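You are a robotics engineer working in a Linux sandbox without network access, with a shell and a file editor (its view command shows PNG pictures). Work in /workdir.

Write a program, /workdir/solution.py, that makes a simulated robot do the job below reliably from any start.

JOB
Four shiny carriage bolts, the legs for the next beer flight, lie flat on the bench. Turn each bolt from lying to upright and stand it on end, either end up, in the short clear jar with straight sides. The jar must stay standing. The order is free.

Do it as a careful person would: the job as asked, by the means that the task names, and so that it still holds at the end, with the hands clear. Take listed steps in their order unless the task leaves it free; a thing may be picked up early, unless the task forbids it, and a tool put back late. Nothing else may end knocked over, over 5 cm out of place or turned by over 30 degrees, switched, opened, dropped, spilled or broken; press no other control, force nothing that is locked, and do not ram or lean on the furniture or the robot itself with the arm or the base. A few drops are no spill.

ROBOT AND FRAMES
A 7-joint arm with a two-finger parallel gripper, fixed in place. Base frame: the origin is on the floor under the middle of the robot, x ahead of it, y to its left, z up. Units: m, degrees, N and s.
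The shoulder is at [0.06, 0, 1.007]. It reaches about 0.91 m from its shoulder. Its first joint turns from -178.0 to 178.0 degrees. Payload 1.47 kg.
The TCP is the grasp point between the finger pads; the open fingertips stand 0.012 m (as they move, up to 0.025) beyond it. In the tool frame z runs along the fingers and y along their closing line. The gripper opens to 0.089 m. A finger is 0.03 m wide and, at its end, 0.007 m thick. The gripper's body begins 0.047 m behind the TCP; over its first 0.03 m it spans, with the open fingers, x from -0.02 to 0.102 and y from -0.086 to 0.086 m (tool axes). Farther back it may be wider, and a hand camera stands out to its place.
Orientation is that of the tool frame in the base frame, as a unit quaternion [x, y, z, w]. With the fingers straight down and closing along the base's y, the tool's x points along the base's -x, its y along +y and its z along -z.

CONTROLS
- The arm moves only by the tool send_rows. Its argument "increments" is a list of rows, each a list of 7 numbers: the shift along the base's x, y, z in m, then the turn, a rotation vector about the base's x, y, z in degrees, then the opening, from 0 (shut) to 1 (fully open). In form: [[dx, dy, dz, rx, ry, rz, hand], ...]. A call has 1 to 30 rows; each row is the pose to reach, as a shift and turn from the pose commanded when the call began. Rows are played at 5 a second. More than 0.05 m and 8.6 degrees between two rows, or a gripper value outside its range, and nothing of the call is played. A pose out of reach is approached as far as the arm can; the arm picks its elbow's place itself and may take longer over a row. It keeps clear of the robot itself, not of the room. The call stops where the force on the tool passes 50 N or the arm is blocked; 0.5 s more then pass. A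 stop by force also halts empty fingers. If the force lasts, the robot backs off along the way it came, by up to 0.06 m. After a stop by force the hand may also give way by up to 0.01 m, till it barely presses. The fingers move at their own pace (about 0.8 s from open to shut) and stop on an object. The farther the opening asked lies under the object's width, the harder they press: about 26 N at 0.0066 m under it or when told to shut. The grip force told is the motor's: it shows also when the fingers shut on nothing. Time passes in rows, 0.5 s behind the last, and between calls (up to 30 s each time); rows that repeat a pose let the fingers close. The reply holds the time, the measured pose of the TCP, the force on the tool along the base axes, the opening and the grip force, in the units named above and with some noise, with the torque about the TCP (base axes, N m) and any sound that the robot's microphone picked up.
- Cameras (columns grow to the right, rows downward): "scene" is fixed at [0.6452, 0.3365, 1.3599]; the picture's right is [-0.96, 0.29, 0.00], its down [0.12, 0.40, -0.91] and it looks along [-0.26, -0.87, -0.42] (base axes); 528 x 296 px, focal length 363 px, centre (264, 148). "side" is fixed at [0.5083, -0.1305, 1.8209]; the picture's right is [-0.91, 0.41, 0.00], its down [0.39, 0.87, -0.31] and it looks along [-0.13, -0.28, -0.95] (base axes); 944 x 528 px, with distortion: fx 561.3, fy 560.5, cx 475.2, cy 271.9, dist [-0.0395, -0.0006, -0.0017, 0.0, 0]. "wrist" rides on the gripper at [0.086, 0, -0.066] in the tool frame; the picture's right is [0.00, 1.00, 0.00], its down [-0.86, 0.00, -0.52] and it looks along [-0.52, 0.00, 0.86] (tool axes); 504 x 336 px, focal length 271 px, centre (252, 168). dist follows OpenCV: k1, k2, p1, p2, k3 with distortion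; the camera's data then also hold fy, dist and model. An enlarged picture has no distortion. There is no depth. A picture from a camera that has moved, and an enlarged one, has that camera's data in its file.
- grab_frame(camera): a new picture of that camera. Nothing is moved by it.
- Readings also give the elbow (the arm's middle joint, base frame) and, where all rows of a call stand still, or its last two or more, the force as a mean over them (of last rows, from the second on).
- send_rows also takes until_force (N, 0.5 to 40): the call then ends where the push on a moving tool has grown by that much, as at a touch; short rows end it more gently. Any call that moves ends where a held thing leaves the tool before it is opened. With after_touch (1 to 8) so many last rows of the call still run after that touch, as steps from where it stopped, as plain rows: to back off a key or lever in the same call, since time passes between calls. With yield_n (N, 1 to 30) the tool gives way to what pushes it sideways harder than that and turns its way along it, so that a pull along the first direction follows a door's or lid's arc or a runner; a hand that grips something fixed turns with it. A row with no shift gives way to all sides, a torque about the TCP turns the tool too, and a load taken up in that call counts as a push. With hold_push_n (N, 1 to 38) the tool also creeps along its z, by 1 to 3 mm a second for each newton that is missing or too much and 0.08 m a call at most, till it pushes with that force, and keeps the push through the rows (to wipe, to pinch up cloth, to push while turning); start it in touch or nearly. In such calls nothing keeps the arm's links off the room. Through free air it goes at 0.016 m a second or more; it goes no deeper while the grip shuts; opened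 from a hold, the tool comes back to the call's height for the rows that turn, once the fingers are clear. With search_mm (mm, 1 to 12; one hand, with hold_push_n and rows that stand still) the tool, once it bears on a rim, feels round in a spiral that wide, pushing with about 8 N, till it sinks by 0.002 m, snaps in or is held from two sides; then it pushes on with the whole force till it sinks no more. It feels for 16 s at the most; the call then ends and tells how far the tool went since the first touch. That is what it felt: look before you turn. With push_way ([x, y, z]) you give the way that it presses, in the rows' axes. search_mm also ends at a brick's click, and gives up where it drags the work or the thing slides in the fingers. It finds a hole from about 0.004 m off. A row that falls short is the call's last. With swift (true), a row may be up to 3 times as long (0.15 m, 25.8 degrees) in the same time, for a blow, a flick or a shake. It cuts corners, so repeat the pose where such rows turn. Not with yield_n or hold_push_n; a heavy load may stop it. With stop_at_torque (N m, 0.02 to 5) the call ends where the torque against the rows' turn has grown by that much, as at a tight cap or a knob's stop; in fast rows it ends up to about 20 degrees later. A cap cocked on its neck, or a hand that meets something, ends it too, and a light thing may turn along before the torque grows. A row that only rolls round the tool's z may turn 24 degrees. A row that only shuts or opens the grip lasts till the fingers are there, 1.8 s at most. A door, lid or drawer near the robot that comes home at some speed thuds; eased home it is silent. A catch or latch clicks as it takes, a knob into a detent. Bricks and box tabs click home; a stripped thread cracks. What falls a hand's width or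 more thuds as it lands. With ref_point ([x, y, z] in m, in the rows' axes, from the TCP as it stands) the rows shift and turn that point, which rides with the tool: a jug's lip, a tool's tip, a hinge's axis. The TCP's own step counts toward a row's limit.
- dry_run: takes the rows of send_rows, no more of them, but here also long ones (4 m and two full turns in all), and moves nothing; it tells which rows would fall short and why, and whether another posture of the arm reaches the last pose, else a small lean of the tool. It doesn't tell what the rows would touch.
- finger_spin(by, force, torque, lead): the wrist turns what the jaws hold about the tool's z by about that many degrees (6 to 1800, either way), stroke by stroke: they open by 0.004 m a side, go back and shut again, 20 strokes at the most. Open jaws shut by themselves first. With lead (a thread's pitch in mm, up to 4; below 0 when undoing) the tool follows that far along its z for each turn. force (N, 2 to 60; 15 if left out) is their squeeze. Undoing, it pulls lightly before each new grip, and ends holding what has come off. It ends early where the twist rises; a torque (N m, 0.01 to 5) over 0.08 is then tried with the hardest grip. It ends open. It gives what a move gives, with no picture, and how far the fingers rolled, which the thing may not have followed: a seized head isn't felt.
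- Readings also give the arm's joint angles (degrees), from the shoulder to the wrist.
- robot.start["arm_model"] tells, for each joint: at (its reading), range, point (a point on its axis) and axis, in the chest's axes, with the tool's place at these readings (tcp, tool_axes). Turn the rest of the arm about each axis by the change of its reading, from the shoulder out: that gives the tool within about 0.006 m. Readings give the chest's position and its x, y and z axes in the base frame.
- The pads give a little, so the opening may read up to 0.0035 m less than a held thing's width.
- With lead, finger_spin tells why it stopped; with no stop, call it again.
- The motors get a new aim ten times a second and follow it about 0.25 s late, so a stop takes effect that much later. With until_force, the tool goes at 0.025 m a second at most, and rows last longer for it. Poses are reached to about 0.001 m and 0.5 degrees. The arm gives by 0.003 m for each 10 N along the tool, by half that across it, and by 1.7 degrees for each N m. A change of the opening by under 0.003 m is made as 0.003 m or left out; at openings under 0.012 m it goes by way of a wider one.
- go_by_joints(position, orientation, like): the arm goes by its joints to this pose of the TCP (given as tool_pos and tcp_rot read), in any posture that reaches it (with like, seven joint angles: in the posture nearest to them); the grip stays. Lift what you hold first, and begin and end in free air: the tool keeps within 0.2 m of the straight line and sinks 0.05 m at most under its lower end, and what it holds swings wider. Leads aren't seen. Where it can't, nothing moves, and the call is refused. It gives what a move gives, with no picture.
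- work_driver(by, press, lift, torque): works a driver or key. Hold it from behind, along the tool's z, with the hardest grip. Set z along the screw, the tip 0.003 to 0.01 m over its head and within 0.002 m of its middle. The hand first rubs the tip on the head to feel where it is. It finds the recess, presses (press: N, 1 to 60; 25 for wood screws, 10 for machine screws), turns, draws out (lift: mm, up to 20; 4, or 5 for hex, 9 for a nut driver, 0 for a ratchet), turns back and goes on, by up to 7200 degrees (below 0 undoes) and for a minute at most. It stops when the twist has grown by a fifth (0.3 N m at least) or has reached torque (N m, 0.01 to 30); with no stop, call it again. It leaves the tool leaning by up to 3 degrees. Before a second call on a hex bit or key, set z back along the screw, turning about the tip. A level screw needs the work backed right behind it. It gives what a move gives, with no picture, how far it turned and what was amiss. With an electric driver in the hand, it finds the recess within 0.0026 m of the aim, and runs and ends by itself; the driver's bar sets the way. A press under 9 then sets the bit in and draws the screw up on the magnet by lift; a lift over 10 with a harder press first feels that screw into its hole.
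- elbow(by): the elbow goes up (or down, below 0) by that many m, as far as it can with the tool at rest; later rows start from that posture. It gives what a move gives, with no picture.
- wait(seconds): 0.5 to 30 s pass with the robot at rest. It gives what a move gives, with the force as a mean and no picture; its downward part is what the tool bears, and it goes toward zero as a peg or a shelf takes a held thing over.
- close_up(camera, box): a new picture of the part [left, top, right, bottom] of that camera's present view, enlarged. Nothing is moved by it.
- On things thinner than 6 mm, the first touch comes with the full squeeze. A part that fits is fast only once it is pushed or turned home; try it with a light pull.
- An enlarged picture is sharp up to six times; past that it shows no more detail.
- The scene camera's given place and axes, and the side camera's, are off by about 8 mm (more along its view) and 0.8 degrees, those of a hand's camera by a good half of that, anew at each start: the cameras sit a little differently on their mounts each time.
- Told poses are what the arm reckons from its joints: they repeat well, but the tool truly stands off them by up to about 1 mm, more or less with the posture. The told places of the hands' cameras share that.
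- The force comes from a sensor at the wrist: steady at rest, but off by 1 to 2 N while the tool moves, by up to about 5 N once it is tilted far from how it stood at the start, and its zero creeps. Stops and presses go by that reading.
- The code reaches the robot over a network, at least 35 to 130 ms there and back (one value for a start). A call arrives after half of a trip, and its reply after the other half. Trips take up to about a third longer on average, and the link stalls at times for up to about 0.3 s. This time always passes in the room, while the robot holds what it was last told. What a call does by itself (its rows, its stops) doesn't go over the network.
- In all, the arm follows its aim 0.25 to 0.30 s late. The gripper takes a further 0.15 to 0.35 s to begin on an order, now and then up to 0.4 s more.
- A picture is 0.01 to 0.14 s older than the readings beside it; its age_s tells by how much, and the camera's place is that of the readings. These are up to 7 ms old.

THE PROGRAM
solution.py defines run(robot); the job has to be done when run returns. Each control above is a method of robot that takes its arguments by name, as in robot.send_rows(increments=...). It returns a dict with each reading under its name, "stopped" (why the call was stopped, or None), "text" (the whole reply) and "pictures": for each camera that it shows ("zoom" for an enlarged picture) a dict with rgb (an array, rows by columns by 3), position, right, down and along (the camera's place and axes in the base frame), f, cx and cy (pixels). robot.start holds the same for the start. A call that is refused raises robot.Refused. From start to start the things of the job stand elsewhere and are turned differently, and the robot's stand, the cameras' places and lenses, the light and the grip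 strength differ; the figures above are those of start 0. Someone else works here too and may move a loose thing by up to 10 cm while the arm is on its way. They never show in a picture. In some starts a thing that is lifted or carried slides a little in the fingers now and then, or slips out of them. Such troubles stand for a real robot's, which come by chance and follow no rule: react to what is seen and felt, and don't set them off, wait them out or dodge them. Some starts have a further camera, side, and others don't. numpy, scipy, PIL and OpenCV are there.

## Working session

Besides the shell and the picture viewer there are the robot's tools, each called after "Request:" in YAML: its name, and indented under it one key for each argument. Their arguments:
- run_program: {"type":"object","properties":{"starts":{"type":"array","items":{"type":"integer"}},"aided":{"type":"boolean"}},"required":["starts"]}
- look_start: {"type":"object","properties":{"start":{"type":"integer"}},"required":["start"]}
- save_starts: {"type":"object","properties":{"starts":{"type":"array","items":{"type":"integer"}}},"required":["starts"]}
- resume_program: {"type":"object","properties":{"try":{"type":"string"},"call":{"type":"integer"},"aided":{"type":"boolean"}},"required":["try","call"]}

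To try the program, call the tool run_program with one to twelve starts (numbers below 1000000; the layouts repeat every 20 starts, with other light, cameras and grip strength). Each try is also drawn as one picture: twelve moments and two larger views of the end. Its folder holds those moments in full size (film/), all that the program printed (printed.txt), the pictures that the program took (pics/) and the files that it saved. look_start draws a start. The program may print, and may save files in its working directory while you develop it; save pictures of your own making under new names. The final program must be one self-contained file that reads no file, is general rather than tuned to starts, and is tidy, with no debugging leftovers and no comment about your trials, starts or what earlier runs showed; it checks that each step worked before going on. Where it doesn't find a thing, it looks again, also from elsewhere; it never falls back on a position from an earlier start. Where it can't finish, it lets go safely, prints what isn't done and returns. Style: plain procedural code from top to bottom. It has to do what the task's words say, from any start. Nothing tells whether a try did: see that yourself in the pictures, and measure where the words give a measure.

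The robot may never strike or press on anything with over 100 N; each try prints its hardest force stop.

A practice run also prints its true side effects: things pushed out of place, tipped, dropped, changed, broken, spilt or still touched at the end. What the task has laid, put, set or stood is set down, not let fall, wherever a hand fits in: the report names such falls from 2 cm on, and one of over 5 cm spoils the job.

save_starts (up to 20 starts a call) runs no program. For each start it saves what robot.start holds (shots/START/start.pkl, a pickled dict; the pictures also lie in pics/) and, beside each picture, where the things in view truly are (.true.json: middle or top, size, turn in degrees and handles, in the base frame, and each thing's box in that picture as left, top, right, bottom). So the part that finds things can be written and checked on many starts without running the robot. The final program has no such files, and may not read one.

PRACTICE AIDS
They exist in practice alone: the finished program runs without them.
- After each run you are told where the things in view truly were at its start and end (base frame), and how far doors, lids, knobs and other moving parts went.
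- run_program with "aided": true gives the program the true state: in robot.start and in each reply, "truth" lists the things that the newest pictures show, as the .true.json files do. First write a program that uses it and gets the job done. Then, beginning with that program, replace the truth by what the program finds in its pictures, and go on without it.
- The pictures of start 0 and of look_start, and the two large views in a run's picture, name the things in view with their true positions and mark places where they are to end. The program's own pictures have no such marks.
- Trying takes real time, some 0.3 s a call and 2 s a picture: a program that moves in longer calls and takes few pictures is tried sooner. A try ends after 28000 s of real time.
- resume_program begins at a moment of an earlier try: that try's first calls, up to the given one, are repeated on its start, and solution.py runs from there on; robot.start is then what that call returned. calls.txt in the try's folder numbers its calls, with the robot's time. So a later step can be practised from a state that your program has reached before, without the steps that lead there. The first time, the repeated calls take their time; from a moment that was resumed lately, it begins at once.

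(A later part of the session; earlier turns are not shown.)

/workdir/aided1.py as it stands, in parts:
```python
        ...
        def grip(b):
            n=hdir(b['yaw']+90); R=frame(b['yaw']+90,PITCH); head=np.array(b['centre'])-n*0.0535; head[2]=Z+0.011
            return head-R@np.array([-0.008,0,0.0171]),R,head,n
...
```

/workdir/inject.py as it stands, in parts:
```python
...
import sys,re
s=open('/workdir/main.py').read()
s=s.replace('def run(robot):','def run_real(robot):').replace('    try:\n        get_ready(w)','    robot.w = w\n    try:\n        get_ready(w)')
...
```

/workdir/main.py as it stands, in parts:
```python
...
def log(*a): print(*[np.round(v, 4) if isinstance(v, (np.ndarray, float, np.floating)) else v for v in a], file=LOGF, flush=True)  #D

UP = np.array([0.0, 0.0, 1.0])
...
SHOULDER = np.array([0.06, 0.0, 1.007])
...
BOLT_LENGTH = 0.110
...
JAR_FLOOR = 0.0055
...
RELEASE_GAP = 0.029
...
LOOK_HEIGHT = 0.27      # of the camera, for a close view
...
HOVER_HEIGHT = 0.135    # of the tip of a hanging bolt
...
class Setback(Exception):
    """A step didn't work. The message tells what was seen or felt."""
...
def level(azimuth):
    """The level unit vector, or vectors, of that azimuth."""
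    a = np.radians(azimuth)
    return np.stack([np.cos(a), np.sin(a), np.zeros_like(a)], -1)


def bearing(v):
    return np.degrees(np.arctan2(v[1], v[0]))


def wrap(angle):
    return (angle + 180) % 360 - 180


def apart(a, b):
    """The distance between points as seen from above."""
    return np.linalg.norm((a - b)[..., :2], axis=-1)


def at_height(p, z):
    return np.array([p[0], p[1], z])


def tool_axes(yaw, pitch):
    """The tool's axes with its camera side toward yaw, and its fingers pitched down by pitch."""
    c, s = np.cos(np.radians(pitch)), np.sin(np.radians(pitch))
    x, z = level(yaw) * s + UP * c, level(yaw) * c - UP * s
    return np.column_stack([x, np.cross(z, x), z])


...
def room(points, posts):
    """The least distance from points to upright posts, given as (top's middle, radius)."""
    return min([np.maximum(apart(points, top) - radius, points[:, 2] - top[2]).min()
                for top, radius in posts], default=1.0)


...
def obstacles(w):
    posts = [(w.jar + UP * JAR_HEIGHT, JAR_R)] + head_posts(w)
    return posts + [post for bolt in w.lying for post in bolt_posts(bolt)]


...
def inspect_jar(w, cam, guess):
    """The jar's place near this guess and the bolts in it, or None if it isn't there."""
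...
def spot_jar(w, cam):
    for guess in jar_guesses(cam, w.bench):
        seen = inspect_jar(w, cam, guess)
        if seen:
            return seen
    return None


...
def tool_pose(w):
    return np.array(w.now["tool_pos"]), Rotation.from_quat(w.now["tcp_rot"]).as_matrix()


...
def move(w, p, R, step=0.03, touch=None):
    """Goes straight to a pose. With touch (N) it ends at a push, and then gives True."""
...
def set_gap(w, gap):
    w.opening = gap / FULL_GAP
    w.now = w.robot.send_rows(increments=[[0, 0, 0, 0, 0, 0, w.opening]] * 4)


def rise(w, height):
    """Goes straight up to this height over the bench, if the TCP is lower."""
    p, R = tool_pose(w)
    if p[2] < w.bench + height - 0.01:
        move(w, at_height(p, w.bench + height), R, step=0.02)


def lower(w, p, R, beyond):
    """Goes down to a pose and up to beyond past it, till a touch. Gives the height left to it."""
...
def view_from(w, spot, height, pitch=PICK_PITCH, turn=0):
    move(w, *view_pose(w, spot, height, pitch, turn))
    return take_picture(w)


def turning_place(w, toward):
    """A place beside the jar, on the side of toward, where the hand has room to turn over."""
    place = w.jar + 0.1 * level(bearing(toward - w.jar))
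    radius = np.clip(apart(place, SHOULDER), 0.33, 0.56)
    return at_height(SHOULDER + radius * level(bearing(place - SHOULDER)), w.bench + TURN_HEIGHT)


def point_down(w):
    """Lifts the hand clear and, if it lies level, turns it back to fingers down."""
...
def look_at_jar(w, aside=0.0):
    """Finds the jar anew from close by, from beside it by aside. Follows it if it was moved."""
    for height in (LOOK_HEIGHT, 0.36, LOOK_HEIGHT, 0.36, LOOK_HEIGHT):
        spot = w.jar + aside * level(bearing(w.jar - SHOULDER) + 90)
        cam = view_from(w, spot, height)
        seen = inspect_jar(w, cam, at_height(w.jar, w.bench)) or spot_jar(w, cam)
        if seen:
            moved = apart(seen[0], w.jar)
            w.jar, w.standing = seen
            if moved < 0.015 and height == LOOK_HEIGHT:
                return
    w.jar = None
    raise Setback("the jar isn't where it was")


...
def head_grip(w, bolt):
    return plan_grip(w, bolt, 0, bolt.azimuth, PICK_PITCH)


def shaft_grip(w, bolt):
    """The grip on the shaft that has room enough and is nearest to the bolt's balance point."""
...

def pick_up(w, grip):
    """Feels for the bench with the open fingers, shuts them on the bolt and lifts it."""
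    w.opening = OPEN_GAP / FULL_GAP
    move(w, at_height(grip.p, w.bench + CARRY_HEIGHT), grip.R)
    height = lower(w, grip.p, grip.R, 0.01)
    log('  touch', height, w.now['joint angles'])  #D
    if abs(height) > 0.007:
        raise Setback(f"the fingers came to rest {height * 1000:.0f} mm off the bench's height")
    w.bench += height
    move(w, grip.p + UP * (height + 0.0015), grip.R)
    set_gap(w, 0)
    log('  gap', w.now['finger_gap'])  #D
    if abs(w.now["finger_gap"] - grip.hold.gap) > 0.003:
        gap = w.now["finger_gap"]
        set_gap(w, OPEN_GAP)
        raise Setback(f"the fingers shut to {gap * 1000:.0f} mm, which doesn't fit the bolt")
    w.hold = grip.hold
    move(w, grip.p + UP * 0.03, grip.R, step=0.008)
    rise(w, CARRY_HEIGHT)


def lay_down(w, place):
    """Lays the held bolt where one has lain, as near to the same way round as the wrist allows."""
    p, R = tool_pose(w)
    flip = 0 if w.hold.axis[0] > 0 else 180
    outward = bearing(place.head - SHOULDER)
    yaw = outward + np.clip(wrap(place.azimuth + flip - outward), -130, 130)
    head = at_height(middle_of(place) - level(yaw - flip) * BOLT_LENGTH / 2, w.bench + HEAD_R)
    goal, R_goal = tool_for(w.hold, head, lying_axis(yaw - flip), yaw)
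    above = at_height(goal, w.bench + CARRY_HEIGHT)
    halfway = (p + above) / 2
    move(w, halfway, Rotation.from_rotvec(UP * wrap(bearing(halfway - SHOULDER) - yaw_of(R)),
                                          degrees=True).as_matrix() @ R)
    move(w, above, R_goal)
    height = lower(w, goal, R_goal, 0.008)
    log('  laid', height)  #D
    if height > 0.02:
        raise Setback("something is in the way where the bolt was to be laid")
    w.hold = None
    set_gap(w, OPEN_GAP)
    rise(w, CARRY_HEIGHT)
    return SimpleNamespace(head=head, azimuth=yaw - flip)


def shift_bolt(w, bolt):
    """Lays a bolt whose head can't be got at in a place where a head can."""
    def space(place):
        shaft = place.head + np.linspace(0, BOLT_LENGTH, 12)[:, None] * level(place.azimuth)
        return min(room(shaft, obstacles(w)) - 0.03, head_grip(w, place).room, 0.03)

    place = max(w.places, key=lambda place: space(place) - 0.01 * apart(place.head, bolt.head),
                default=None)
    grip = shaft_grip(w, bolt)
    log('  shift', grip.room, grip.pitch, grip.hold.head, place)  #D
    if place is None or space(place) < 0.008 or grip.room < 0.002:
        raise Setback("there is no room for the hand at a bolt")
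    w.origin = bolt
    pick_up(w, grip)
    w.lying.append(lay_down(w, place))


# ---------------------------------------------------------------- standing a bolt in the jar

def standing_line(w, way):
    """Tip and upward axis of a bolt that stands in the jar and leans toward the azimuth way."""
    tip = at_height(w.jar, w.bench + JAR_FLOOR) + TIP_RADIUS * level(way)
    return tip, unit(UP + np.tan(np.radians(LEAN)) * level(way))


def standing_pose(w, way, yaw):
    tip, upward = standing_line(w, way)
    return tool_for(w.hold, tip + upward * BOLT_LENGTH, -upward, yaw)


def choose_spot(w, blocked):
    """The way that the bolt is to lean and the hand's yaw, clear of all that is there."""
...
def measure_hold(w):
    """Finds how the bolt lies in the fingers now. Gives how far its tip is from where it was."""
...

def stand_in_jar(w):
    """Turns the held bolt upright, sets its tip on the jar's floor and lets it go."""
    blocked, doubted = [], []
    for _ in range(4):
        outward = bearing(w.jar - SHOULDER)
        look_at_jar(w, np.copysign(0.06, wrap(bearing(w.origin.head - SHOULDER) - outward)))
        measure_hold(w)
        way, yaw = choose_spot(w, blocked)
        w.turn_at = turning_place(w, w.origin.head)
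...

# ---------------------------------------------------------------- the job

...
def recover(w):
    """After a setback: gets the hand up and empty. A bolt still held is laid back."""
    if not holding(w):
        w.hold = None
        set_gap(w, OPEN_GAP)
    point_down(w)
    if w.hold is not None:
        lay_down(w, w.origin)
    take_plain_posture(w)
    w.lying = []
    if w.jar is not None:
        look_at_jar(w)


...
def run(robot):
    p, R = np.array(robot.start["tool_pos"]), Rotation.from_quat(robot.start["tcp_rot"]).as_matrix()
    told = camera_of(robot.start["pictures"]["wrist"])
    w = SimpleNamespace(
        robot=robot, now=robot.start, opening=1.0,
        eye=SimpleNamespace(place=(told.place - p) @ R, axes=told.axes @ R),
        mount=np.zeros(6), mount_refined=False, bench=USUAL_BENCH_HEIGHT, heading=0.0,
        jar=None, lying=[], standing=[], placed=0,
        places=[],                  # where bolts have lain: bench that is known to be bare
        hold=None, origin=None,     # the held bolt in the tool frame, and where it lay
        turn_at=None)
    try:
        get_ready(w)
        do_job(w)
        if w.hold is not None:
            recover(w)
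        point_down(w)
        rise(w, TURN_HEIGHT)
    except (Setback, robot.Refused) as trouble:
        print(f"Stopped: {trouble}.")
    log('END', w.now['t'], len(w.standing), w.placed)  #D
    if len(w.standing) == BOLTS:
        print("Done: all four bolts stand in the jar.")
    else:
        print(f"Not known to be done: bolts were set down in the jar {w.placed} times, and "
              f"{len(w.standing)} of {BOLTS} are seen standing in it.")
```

View /workdir/runs/014_start49/film.png

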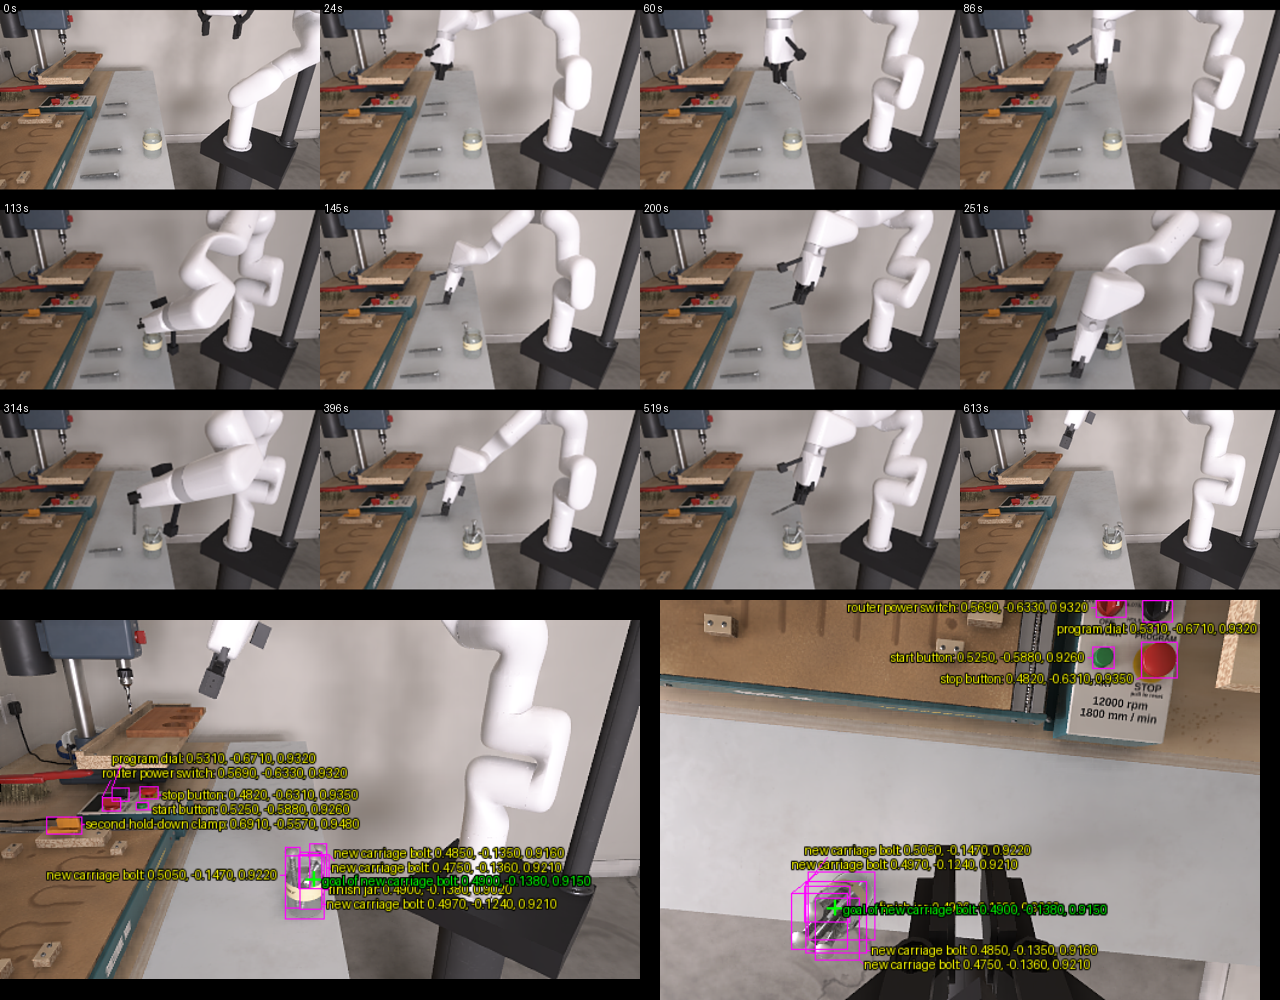

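```bash
cd /workdir && python3 - <<'EOF'
s=open('/workdir/main.py').read()
def rep(a,b):
    global s
    assert s.count(a)==1,(a,s.count(a))
    s=s.replace(a,b)
rep('''    for height in (LOOK_HEIGHT, 0.36, LOOK_HEIGHT, 0.36, LOOK_HEIGHT):
        spot = w.jar + aside * level(bearing(w.jar - SHOULDER) + 90)
        cam = view_from(w, spot, height)
        seen = inspect_jar(w, cam, at_height(w.jar, w.bench)) or spot_jar(w, cam)
        if seen:
            moved = apart(seen[0], w.jar)
            w.jar, w.standing = seen
            if moved < 0.015 and height == LOOK_HEIGHT:
                return
''','''    height = LOOK_HEIGHT
    for _ in range(6):
        cam = view_from(w, w.jar + aside * level(bearing(w.jar - SHOULDER) + 90), height)
        seen = inspect_jar(w, cam, at_height(w.jar, w.bench)) or spot_jar(w, cam)
        if seen:
            moved = apart(seen[0], w.jar)
            w.jar, w.standing = seen
            if moved < 0.006 and height == LOOK_HEIGHT:
                return
            height = LOOK_HEIGHT
        elif height == LOOK_HEIGHT:
            height = 0.36
        else:
            aside = -aside or 0.06
''')
# places
rep('''def pick_up(w, grip):''','''def pick_up(w, bolt, grip):''')
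rep('''    w.hold = grip.hold
''','''    w.hold = grip.hold
    w.places.append(bolt)
''')
rep('''def lay_down(w, place):
    """Lays the held bolt where one has lain, as near to the same way round as the wrist allows."""
''','''def space_at(w, place):
    """The room for laying a bolt at this place and taking it again by its head."""
    shaft = place.head + np.linspace(0, BOLT_LENGTH, 12)[:, None] * level(place.azimuth)
    return min(room(shaft, obstacles(w)) - 0.03, head_grip(w, place).room, 0.03)


def lay_down(w):
    """Lays the held bolt in the freest of the places where one has lain."""
''')
rep('''    p, R = tool_pose(w)
    flip = 0 if''','''    p, R = tool_pose(w)
    place = max(w.places, key=lambda place: space_at(w, place) - 0.01 * apart(place.head, p))
    flip = 0 if''')
rep('''    if height > 0.02:
        raise''','''    if height > 0.02 and len(w.places) > 1:
        w.places = [other for other in w.places if other is not place]
        raise''')
i=s.index('    def space(place):'); j=s.index('# ---------------------------------------------------------------- standing a bolt')
s=s[:i]+'''    grip = shaft_grip(w, bolt)
    log('  shift', grip.room, grip.pitch, grip.hold.head)  #D
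    if grip.room < 0.002 or all(space_at(w, place) < 0.008 for place in w.places):
        raise Setback("there is no room for the hand at a bolt")
    pick_up(w, bolt, grip)
    w.lying.append(lay_down(w))


'''+s[j:]
i=s.index('def stand_in_jar(w):'); j=s.index('# ---------------------------------------------------------------- the job')
s=s[:i]+'''def aim_over_jar(w, way, yaw):
    """Turns the held bolt upright and brings it over its spot. Gives the pose at the jar's floor."""
    move(w, w.turn_at, tool_axes(yaw, 90))
    move(w, w.turn_at, standing_pose(w, way, yaw)[1])
    measure_hold(w)
    slid = np.inf
    for _ in range(5):
        p, R = standing_pose(w, way, yaw)
        move(w, p + UP * (HOVER_HEIGHT - JAR_FLOOR), R, step=0.02)
        if slid < 0.002:
            return p, R
        slid = measure_hold(w)
    raise Setback("the bolt keeps sliding in the fingers")


def stand_in_jar(w, origin):
    """Sets the tip of the held bolt, taken from origin, on the jar's floor and lets it go."""
    blocked, last_place = [], None
    for _ in range(5):
        side = wrap(bearing(origin - SHOULDER) - bearing(w.jar - SHOULDER))
        look_at_jar(w, np.copysign(0.06, side))
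        confirmed = last_place is not None and apart(w.jar, last_place) < 0.005
        blocked, last_place = blocked if confirmed else [], w.jar
        measure_hold(w)
        way, yaw = choose_spot(w, blocked)
        w.turn_at = turning_place(w, origin)
        p, R = aim_over_jar(w, way, yaw)
        height = lower(w, p, R, 0.008)
        log('  floor', w.now['t'], height, w.now['joint angles'], w.now['contact_force'])  #D
        if height > (0.008 if len(blocked) < 2 else 0.015):
            print(f"The bolt met something {height * 1000:.0f} mm over the jar's floor.")
            blocked.append((way, yaw))
        elif height < -0.0035 and not confirmed:
            print("The bolt went deeper than the jar's floor; looking for the jar again.")
        else:
            w.hold = None
            set_gap(w, RELEASE_GAP)
            w.placed += 1
            move(w, tool_pose(w)[0] + standing_line(w, way)[1] * 0.04, R, step=0.008)
            point_down(w)
            return
        point_down(w)
    raise Setback("the bolt doesn't go down to the jar's floor")


'''+s[j:]
rep('''    w.origin = bolt
    pick_up(w, grip)
    w.places.append(bolt)
    stand_in_jar(w)
''','''    pick_up(w, bolt, grip)
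    stand_in_jar(w, bolt.head)
''')
rep("        lay_down(w, w.origin)\n","        lay_down(w)\n")
rep('''        hold=None, origin=None,     # the held bolt in the tool frame, and where it lay
''','''        hold=None,                  # the held bolt in the tool frame
''')
open('/workdir/main.py','w').write(s)
EOF
sed -n '/^def space_at/,/^def standing_line/p;/^# -* the job/,$p' main.py
```

```text
def space_at(w, place):
    """The room for laying a bolt at this place and taking it again by its head."""
    shaft = place.head + np.linspace(0, BOLT_LENGTH, 12)[:, None] * level(place.azimuth)
    return min(room(shaft, obstacles(w)) - 0.03, head_grip(w, place).room, 0.03)


def lay_down(w):
    """Lays the held bolt in the freest of the places where one has lain."""
    p, R = tool_pose(w)
    place = max(w.places, key=lambda place: space_at(w, place) - 0.01 * apart(place.head, p))
    flip = 0 if w.hold.axis[0] > 0 else 180
    outward = bearing(place.head - SHOULDER)
    yaw = outward + np.clip(wrap(place.azimuth + flip - outward), -130, 130)
    head = at_height(middle_of(place) - level(yaw - flip) * BOLT_LENGTH / 2, w.bench + HEAD_R)
    goal, R_goal = tool_for(w.hold, head, lying_axis(yaw - flip), yaw)
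    above = at_height(goal, w.bench + CARRY_HEIGHT)
    halfway = (p + above) / 2
    move(w, halfway, Rotation.from_rotvec(UP * wrap(bearing(halfway - SHOULDER) - yaw_of(R)),
                                          degrees=True).as_matrix() @ R)
    move(w, above, R_goal)
    height = lower(w, goal, R_goal, 0.008)
    log('  laid', height)  #D
    if height > 0.02 and len(w.places) > 1:
        w.places = [other for other in w.places if other is not place]
        raise Setback("something is in the way where the bolt was to be laid")
    w.hold = None
    set_gap(w, OPEN_GAP)
    rise(w, CARRY_HEIGHT)
    return SimpleNamespace(head=head, azimuth=yaw - flip)


def shift_bolt(w, bolt):
    """Lays a bolt whose head can't be got at in a place where a head can."""
    grip = shaft_grip(w, bolt)
    log('  shift', grip.room, grip.pitch, grip.hold.head)  #D
    if grip.room < 0.002 or all(space_at(w, place) < 0.008 for place in w.places):
        raise Setback("there is no room for the hand at a bolt")
    pick_up(w, bolt, grip)
    w.lying.append(lay_down(w))


# ---------------------------------------------------------------- standing a bolt in the jar

def standing_line(w, way):
# ---------------------------------------------------------------- the job

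def do_next_bolt(w):
    """Takes the bolt with the most room at its head to the jar, or to a better place."""
    bolt = max(w.lying, key=lambda bolt: min(head_grip(w, bolt).room, 0.05)
               - 0.01 * apart(bolt.head, w.jar))
    w.lying = [other for other in w.lying if other is not bolt]
    w.opening = OPEN_GAP / FULL_GAP
    if abs(w.now["joint angles"][2]) > 20:      # the elbow has wandered to one side
        take_plain_posture(w)
        log('  posture', w.now['t'], w.now['joint angles'])  #D
    bolt = look_at_bolt(w, bolt)
    grip = head_grip(w, bolt)
    log('bolt', w.now['t'], bolt.head, 'room', grip.room)  #D
    if grip.room < 0.008:
        shift_bolt(w, bolt)
        return
    pick_up(w, bolt, grip)
    stand_in_jar(w, bolt.head)
    look_at_jar(w)


def recover(w):
    """After a setback: gets the hand up and empty. A bolt still held is laid back."""
    if not holding(w):
        w.hold = None
        set_gap(w, OPEN_GAP)
    point_down(w)
    if w.hold is not None:
        lay_down(w)
    take_plain_posture(w)
    w.lying = []
    if w.jar is not None:
        look_at_jar(w)


def do_job(w):
    """Works till all bolts are seen in the jar, or no more is found, or too much went wrong."""
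    troubled = False
    for _ in range(20):
        try:
            if troubled:
                recover(w)
                troubled = False
            if len(w.standing) == BOLTS:
                return
            if w.jar is None or not w.lying:
                survey(w)
                if w.jar is None or not w.lying:
                    return
                for bolt in sorted(w.lying, key=lambda bolt: apart(bolt.head, SHOULDER)):
                    if not w.mount_refined:
                        refine_mount(w, bolt)
                look_at_jar(w)
            do_next_bolt(w)
        except (Setback, w.robot.Refused) as trouble:
            print(f"Setback: {trouble}.")
            log('SETBACK', w.now['t'], trouble)  #D
            troubled = True


def run(robot):
    p, R = np.array(robot.start["tool_pos"]), Rotation.from_quat(robot.start["tcp_rot"]).as_matrix()
    told = camera_of(robot.start["pictures"]["wrist"])
    w = SimpleNamespace(
        robot=robot, now=robot.start, opening=1.0,
        eye=SimpleNamespace(place=(told.place - p) @ R, axes=told.axes @ R),
        mount=np.zeros(6), mount_refined=False, bench=USUAL_BENCH_HEIGHT, heading=0.0,
        jar=None, lying=[], standing=[], placed=0,
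        places=[],                  # where bolts have lain: bench that is known to be bare
        hold=None,                  # the held bolt in the tool frame
        turn_at=None)
    try:
        get_ready(w)
        do_job(w)
        if w.hold is not None:
            recover(w)
        point_down(w)
        rise(w, TURN_HEIGHT)
    except (Setback, robot.Refused) as trouble:
        print(f"Stopped: {trouble}.")
    log('END', w.now['t'], len(w.standing), w.placed)  #D
    if len(w.standing) == BOLTS:
        print("Done: all four bolts stand in the jar.")
    else:
        print(f"Not known to be done: bolts were set down in the jar {w.placed} times, and "
              f"{len(w.standing)} of {BOLTS} are seen standing in it.")
```

```bash
cd /workdir && wc -l main.py && sed -n 1,330p main.py
```

```text
985 main.py
"""Stands four carriage bolts, head up, in the short clear jar.

All is found with the wrist camera. Each bolt is taken by the rim of its head, turned upright,
measured in the hand, and lowered until its tip touches the jar's floor. It is let go leaning a
little outward against the rim, which leaves the middle free for the next one.
Units are m and degrees. The state of the job is kept in one record, w.
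"""
from types import SimpleNamespace

import cv2
import numpy as np
from scipy import ndimage
from scipy.optimize import least_squares
from scipy.spatial.transform import Rotation
LOGF = open('log.txt', 'w') if __name__ != 'main' else None  #D
def log(*a): print(*[np.round(v, 4) if isinstance(v, (np.ndarray, float, np.floating)) else v for v in a], file=LOGF, flush=True)  #D

UP = np.array([0.0, 0.0, 1.0])
TOOL_Y = np.array([0.0, 1.0, 0.0])
SHOULDER = np.array([0.06, 0.0, 1.007])

# The bolts. Their length runs from the rim of the head to the tip.
BOLTS = 4
BOLT_LENGTH = 0.110
THREAD_LENGTH = 0.100
THREAD_PITCH = 0.0254 / 16
SHAFT_R = 0.0048
HEAD_R = 0.011
SLOPE = (HEAD_R - SHAFT_R) / BOLT_LENGTH

# The jar. Its rings (radius, height) are the edges of neck, shoulder, label and base.
JAR_R = 0.032
JAR_HEIGHT = 0.084
JAR_FLOOR = 0.0055
MOUTH_R = 0.0254
JAR_RINGS = [(0.025, 0.083), (0.0272, 0.083), (0.025, 0.076), (0.027, 0.076),
             (0.0292, 0.068), (0.0317, 0.060), (0.032, 0.039), (0.031, 0.002)]

# The hand, in mm in the tool frame: boxes that hold it, and the outline of an open finger.
HAND_BOXES = [((-16, 16), (-23, 23), (-14, 25)), ((-8, 8), (-29, 29), (-45, 17)),
              ((-7, 7), (-67, 67), (-70, -30)), ((-27, 27), (-50, 50), (-85, -47)),
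              ((-37, 37), (-50, 50), (-190, -85)), ((-57, -33), (-17, 17), (-118, -79)),
              ((74, 108), (-17, 17), (-98, -65))]
HAND = np.vstack([np.reshape(np.meshgrid(*[np.linspace(a, b, (b - a) // 7 + 1) for a, b in box]),
                             (3, -1)).T for box in HAND_BOXES]) / 1000
FINGER_EDGES = np.array([[(14, 3, 11.5), (14, 6, 11.5)], [(-10, 0, 11), (10, 0, 11)],
                         [(-14.7, 0, -8), (-14.7, 0, 6)], [(15, 7.1, 9), (15, 7.1, 0)]]) / 1000
FULL_GAP = 0.089
OPEN_GAP = 0.033
RELEASE_GAP = 0.029

# Heights over the bench.
SURVEY_HEIGHT = 0.45    # of the camera, for a wide view
LOOK_HEIGHT = 0.27      # of the camera, for a close view
CARRY_HEIGHT = 0.185    # of the TCP, with the fingers down
TURN_HEIGHT = 0.25      # of the TCP, while a bolt hangs from the fingers
HOVER_HEIGHT = 0.135    # of the tip of a hanging bolt

USUAL_BENCH_HEIGHT = 0.86   # a first guess only; the height is then seen and felt
SURVEY_PITCH = 65
PICK_PITCH = 72
TIP_RADIUS = 0.008          # a standing bolt's tip lies this far from the jar's middle
LEAN = 7.3
SPOTS = (0, 85, -85, 180)   # places round the rim, from the far side to the hand's side


class Setback(Exception):
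    """A step didn't work. The message tells what was seen or felt."""


# ---------------------------------------------------------------- geometry

def unit(v):
    return v / np.linalg.norm(v)


def level(azimuth):
    """The level unit vector, or vectors, of that azimuth."""
    a = np.radians(azimuth)
    return np.stack([np.cos(a), np.sin(a), np.zeros_like(a)], -1)


def bearing(v):
    return np.degrees(np.arctan2(v[1], v[0]))


def wrap(angle):
    return (angle + 180) % 360 - 180


def apart(a, b):
    """The distance between points as seen from above."""
    return np.linalg.norm((a - b)[..., :2], axis=-1)


def at_height(p, z):
    return np.array([p[0], p[1], z])


def tool_axes(yaw, pitch):
    """The tool's axes with its camera side toward yaw, and its fingers pitched down by pitch."""
    c, s = np.cos(np.radians(pitch)), np.sin(np.radians(pitch))
    x, z = level(yaw) * s + UP * c, level(yaw) * c - UP * s
    return np.column_stack([x, np.cross(z, x), z])


def yaw_of(R):
    return bearing(R[:, 1]) + 90


def tool_for(hold, head, axis, yaw):
    """The tool pose that puts the held bolt's head at head, with its shaft along axis."""
    R = Rotation.align_vectors([axis, level(yaw - 90)], [hold.axis, TOOL_Y], [np.inf, 1])[0]
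    return head - R.apply(hold.head), R.as_matrix()


def lying_axis(azimuth):
    return unit(level(azimuth) - UP * SLOPE)


def in_reach(p, R):
    """Whether the wrist is neither too far from the shoulder nor too near it at this pose."""
    back = p - 0.247 * R[:, 2] - SHOULDER
    along = back @ R[:, 2]
    return 0.22 < np.hypot(along, np.linalg.norm(back - along * R[:, 2]) - 0.076) < 0.63


def room(points, posts):
    """The least distance from points to upright posts, given as (top's middle, radius)."""
    return min([np.maximum(apart(points, top) - radius, points[:, 2] - top[2]).min()
                for top, radius in posts], default=1.0)


def bolt_posts(bolt):
    shaft = bolt.head + np.linspace(0.01, BOLT_LENGTH, 11)[:, None] * lying_axis(bolt.azimuth)
    return [(bolt.head + UP * HEAD_R, HEAD_R)] + [(p + UP * SHAFT_R, 0.006) for p in shaft]


def head_posts(w):
    return [(bolt.head + UP * 0.005, HEAD_R) for bolt in w.standing]


def obstacles(w):
    posts = [(w.jar + UP * JAR_HEIGHT, JAR_R)] + head_posts(w)
    return posts + [post for bolt in w.lying for post in bolt_posts(bolt)]


# ---------------------------------------------------------------- pictures

def shifted(cam, mount):
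    """The camera, shifted and turned in its own axes by the six numbers of mount."""
    axes = Rotation.from_rotvec(mount[3:]).as_matrix() @ cam.axes
    return SimpleNamespace(**{**vars(cam), "place": cam.place + mount[:3] @ cam.axes, "axes": axes})


def camera_of(picture):
    rgb = picture["rgb"].astype(np.float32)
    light = np.log(rgb + 10)
    return SimpleNamespace(
        grey=rgb.mean(2), image=light.mean(2), tint=2 * (light[..., 0] - light[..., 2]),
        place=np.array(picture["position"]),
        axes=np.array([picture["right"], picture["down"], picture["along"]]),
        focal=picture["f"], centre=np.array([picture["cx"], picture["cy"]]) - 0.5)


def in_tool_frame(w, cam):
    """The same picture, from the wrist camera's told place in the tool frame."""
    return SimpleNamespace(**{**vars(cam), "place": w.eye.place, "axes": w.eye.axes})


def project(cam, points):
    d = (points - cam.place) @ cam.axes.T
    return cam.centre + cam.focal * d[..., :2] / np.maximum(d[..., 2:], 1e-6)


def in_view(cam, points, margin=0):
    uv = project(cam, points)
    return ((uv >= margin) & (uv < np.array(cam.image.shape[::-1]) - margin)).all(-1)


def pixels(image, uv):
    return ndimage.map_coordinates(image, [uv[..., 1], uv[..., 0]], order=1, mode="nearest")


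def sample(cam, points):
    return pixels(cam.image, project(cam, points))


def plan_view(cam, middle, half, step, z):
    """The picture laid on a level square at height z, and that square's points."""
    g = np.arange(-half, half + step / 2, step)
    x, y = np.meshgrid(middle[0] + g, middle[1] + g)
    points = np.stack([x, y, np.full_like(x, z)], -1)
    return sample(cam, points), points


def peaks(score, spacing, least, most):
    top = (score == ndimage.maximum_filter(score, spacing)) & (score > least)
    return sorted(zip(*np.nonzero(top)), key=lambda i: -score[i])[:most]


def slopes(image, sigma):
    return [ndimage.gaussian_filter(image, sigma, order=order) for order in ((0, 1), (1, 0))]


def take_picture(w):
    return shifted(camera_of(w.robot.grab_frame(camera="wrist")["pictures"]["wrist"]), w.mount)


def enlarge(w, cam, points):
    """A new, enlarged picture of the part of the view of cam that holds these points."""
    uv = project(cam, np.reshape(points, (-1, 3)))
    size = np.array(cam.image.shape[::-1])
    box = [*np.clip(uv.min(0), 0, size - 30), *np.clip(uv.max(0) + 1, 30, size)]
    reply = w.robot.close_up(camera="wrist", box=[int(v) for v in box])
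    return shifted(camera_of(reply["pictures"]["zoom"]), w.mount)


# ---------------------------------------------------------------- the camera's mount

def fit_mount(cam, gap):
    """How the camera sits off its told place, from the outline of the open fingers.

    cam is in the tool frame. Gives None if the outline doesn't fit.
    """
    share = np.linspace(0, 1, 12)[:, None]
    finger = np.array([a + (b - a) * share for a, b in FINGER_EDGES]) + TOOL_Y * gap / 2
    points = np.vstack([finger, finger * [1, -1, 1]])
    uv = project(cam, points)
    run = uv[:, -1] - uv[:, 0]
    out = run[:, ::-1] * [1, -1] / np.linalg.norm(run, axis=1, keepdims=True)
    inside = uv.reshape(2, -1, 2).mean(1).repeat(len(FINGER_EDGES), 0)
    out = (out * np.sign(((uv.mean(1) - inside) * out).sum(1, keepdims=True)))[:, None]

    steps = np.arange(-0.012, 0.0121, 0.0008)
    shifts = np.reshape(np.meshgrid(steps, steps, steps[::2]), (3, -1)).T
    uv = project(cam, points[:, ::3] - (shifts @ cam.axes)[:, None, None])
    contrast = pixels(cam.image, uv + 2 * out) - pixels(cam.image, uv - 2 * out)
    mount = np.r_[shifts[np.minimum(contrast, 0.7).mean((1, 2)).argmax()], 0, 0, 0]

    grey = ndimage.gaussian_filter(cam.grey, 0.7)
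    offsets = np.arange(-3.5, 3.6, 0.25)
    for _ in range(2):
        uv = project(shifted(cam, mount), points)
        rise = np.diff(pixels(grey, uv[:, :, None] + out[:, :, None] * offsets[:, None]))
        rise = np.maximum(rise - rise.max(-1, keepdims=True) / 2, 0) + 1e-9
        edge = uv + out * ((rise @ (offsets[1:] - 0.125)) / rise.sum(-1))[..., None]

        def misfit(m):
            return ((project(shifted(cam, m), points) - edge) * out).sum(-1).ravel()

        mount = least_squares(lambda m: np.r_[misfit(m), m[:3] / 0.004, m[3:] / 0.005], mount,
                              loss="soft_l1", x_scale=0.004).x
    log('mount', mount * 1000, np.percentile(np.abs(misfit(mount)), 80))  #D
    return mount if np.percentile(np.abs(misfit(mount)), 80) < 0.8 else None


# ---------------------------------------------------------------- bolts in pictures

def bolt_guesses(cam, bench):
    """Middles and azimuths of dark bars of a bolt's size with plain bench round them."""
    plan, points = plan_view(cam, cam.place, 1.2 * (cam.place[2] - bench), 0.002, bench + 0.008)
    n = len(plan)
    rough = np.abs(cv2.GaussianBlur(plan, (0, 0), 0.6) - cv2.GaussianBlur(plan, (0, 0), 1.5))
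    scores = []
    for azimuth in range(0, 180, 4):
        turn = cv2.getRotationMatrix2D((n // 2, n // 2), azimuth, 1)
        core = cv2.blur(cv2.warpAffine(plan, turn, (n, n)), (15, 5))
        dark = np.minimum(np.roll(core, 8, 0), np.roll(core, -8, 0)) - core
        dark = np.min([np.roll(dark, k, 1) for k in (-15, 0, 15)], 0)
        turned = cv2.warpAffine(rough, turn, (n, n))
        side, end = cv2.blur(turned, (55, 5)), cv2.blur(turned, (3, 7))
        around = sum(np.roll(side, 11 * k, 0) + np.roll(end, 33 * k, 1) for k in (-1, 1))
        score = np.clip(dark, 0, 0.15) * cv2.blur(turned, (55, 7)) / (around + 0.01)
        scores.append(cv2.warpAffine(score, cv2.invertAffineTransform(turn), (n, n)))
    best = np.max(scores, 0) * in_view(cam, points, 15) * (apart(points, SHOULDER) < 0.8)
    azimuths = 4.0 * np.argmax(scores, 0)
    log('  bolt guesses', np.array([best[i] for i in peaks(best, 13, 0.04, 10)]).round(2))  #D
    return [(points[i], azimuths[i]) for i in peaks(best, 13, 0.04, 10)]


def thread_wave(strip, s):
    """A strip of picture along a shaft, with the thread's period brought to a standstill."""
    step = s[1] - s[0]
    ripple = strip - ndimage.gaussian_filter1d(strip, 0.001 / step, 0)
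    wave = ripple * np.exp(2j * np.pi * s / THREAD_PITCH)[:, None]
    return ndimage.gaussian_filter(wave, (0.0016 / step, 1))


def middle_line(thread, s, t):
    """Offset (at s = 0) and slope of the band of a shaft's width that holds the most thread."""
    step = t[1] - t[0]
    band = np.minimum(thread, 0.6 * np.percentile(thread, 90))
    band = ndimage.uniform_filter1d(band, int(2 * SHAFT_R / step) | 1, 1, mode="constant")
    band = ndimage.gaussian_filter1d(band, 2, 1)
    offset, slope = (g.ravel() for g in np.meshgrid(t, np.arange(-0.16, 0.16, 0.002)))
    rows = np.arange(0, len(s), 8)
    columns = (offset[:, None] + slope[:, None] * (s[rows] - s.mean()) - t[0]) / step
    best = pixels(band, np.stack(np.broadcast_arrays(columns, rows), -1)).sum(1).argmax()
    return offset[best] - slope[best] * s.mean(), slope[best]


def fit_lying(cam, middle, azimuth, bench):
    """The bolt that lies near this guess, or None. Its thread tells that it is one."""
    s, t = np.arange(-0.08, 0.08, 0.00025), np.arange(-0.016, 0.0161, 0.00025)
    core, crest = np.abs(s) < 0.035, np.abs(t) < 0.0025
    middle, axis = at_height(middle, bench + 0.0105), level(azimuth)
    for stage in ("line", "ends", "line"):
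        strip = sample(cam, middle + s[:, None, None] * axis + t[:, None] * level(azimuth + 90))
        wave = thread_wave(strip, s)
        thread = np.abs(wave)
        strength = np.median(thread[core][:, crest])
        threaded = ndimage.binary_closing(thread[:, crest].mean(1) > 0.45 * strength, np.ones(8))
        runs = ndimage.label(threaded)[0]
        run = s[runs == np.bincount(runs[core], minlength=2)[1:].argmax() + 1]
        if len(run) == 0:
            return None
        tip = run[-1]
        if stage == "line":
            offset, slope = middle_line(thread[core], s[core], t)
            middle = middle + offset * level(azimuth + 90)
            azimuth += np.degrees(slope)
            axis = level(azimuth)
        else:
            sides = np.abs(slopes(strip, 1.5)[0])[:, np.abs(t) < 0.006].mean(1)
            necks = [sides[np.abs(s - at) < 0.004].sum() for at in (run[-1] - 0.104, run[0] + 0.104)]
            if necks[1] > necks[0]:
                azimuth, tip = azimuth + 180, -run[0]
            middle = middle + level(azimuth) * (tip - BOLT_LENGTH / 2)
            axis = lying_axis(azimuth)
```

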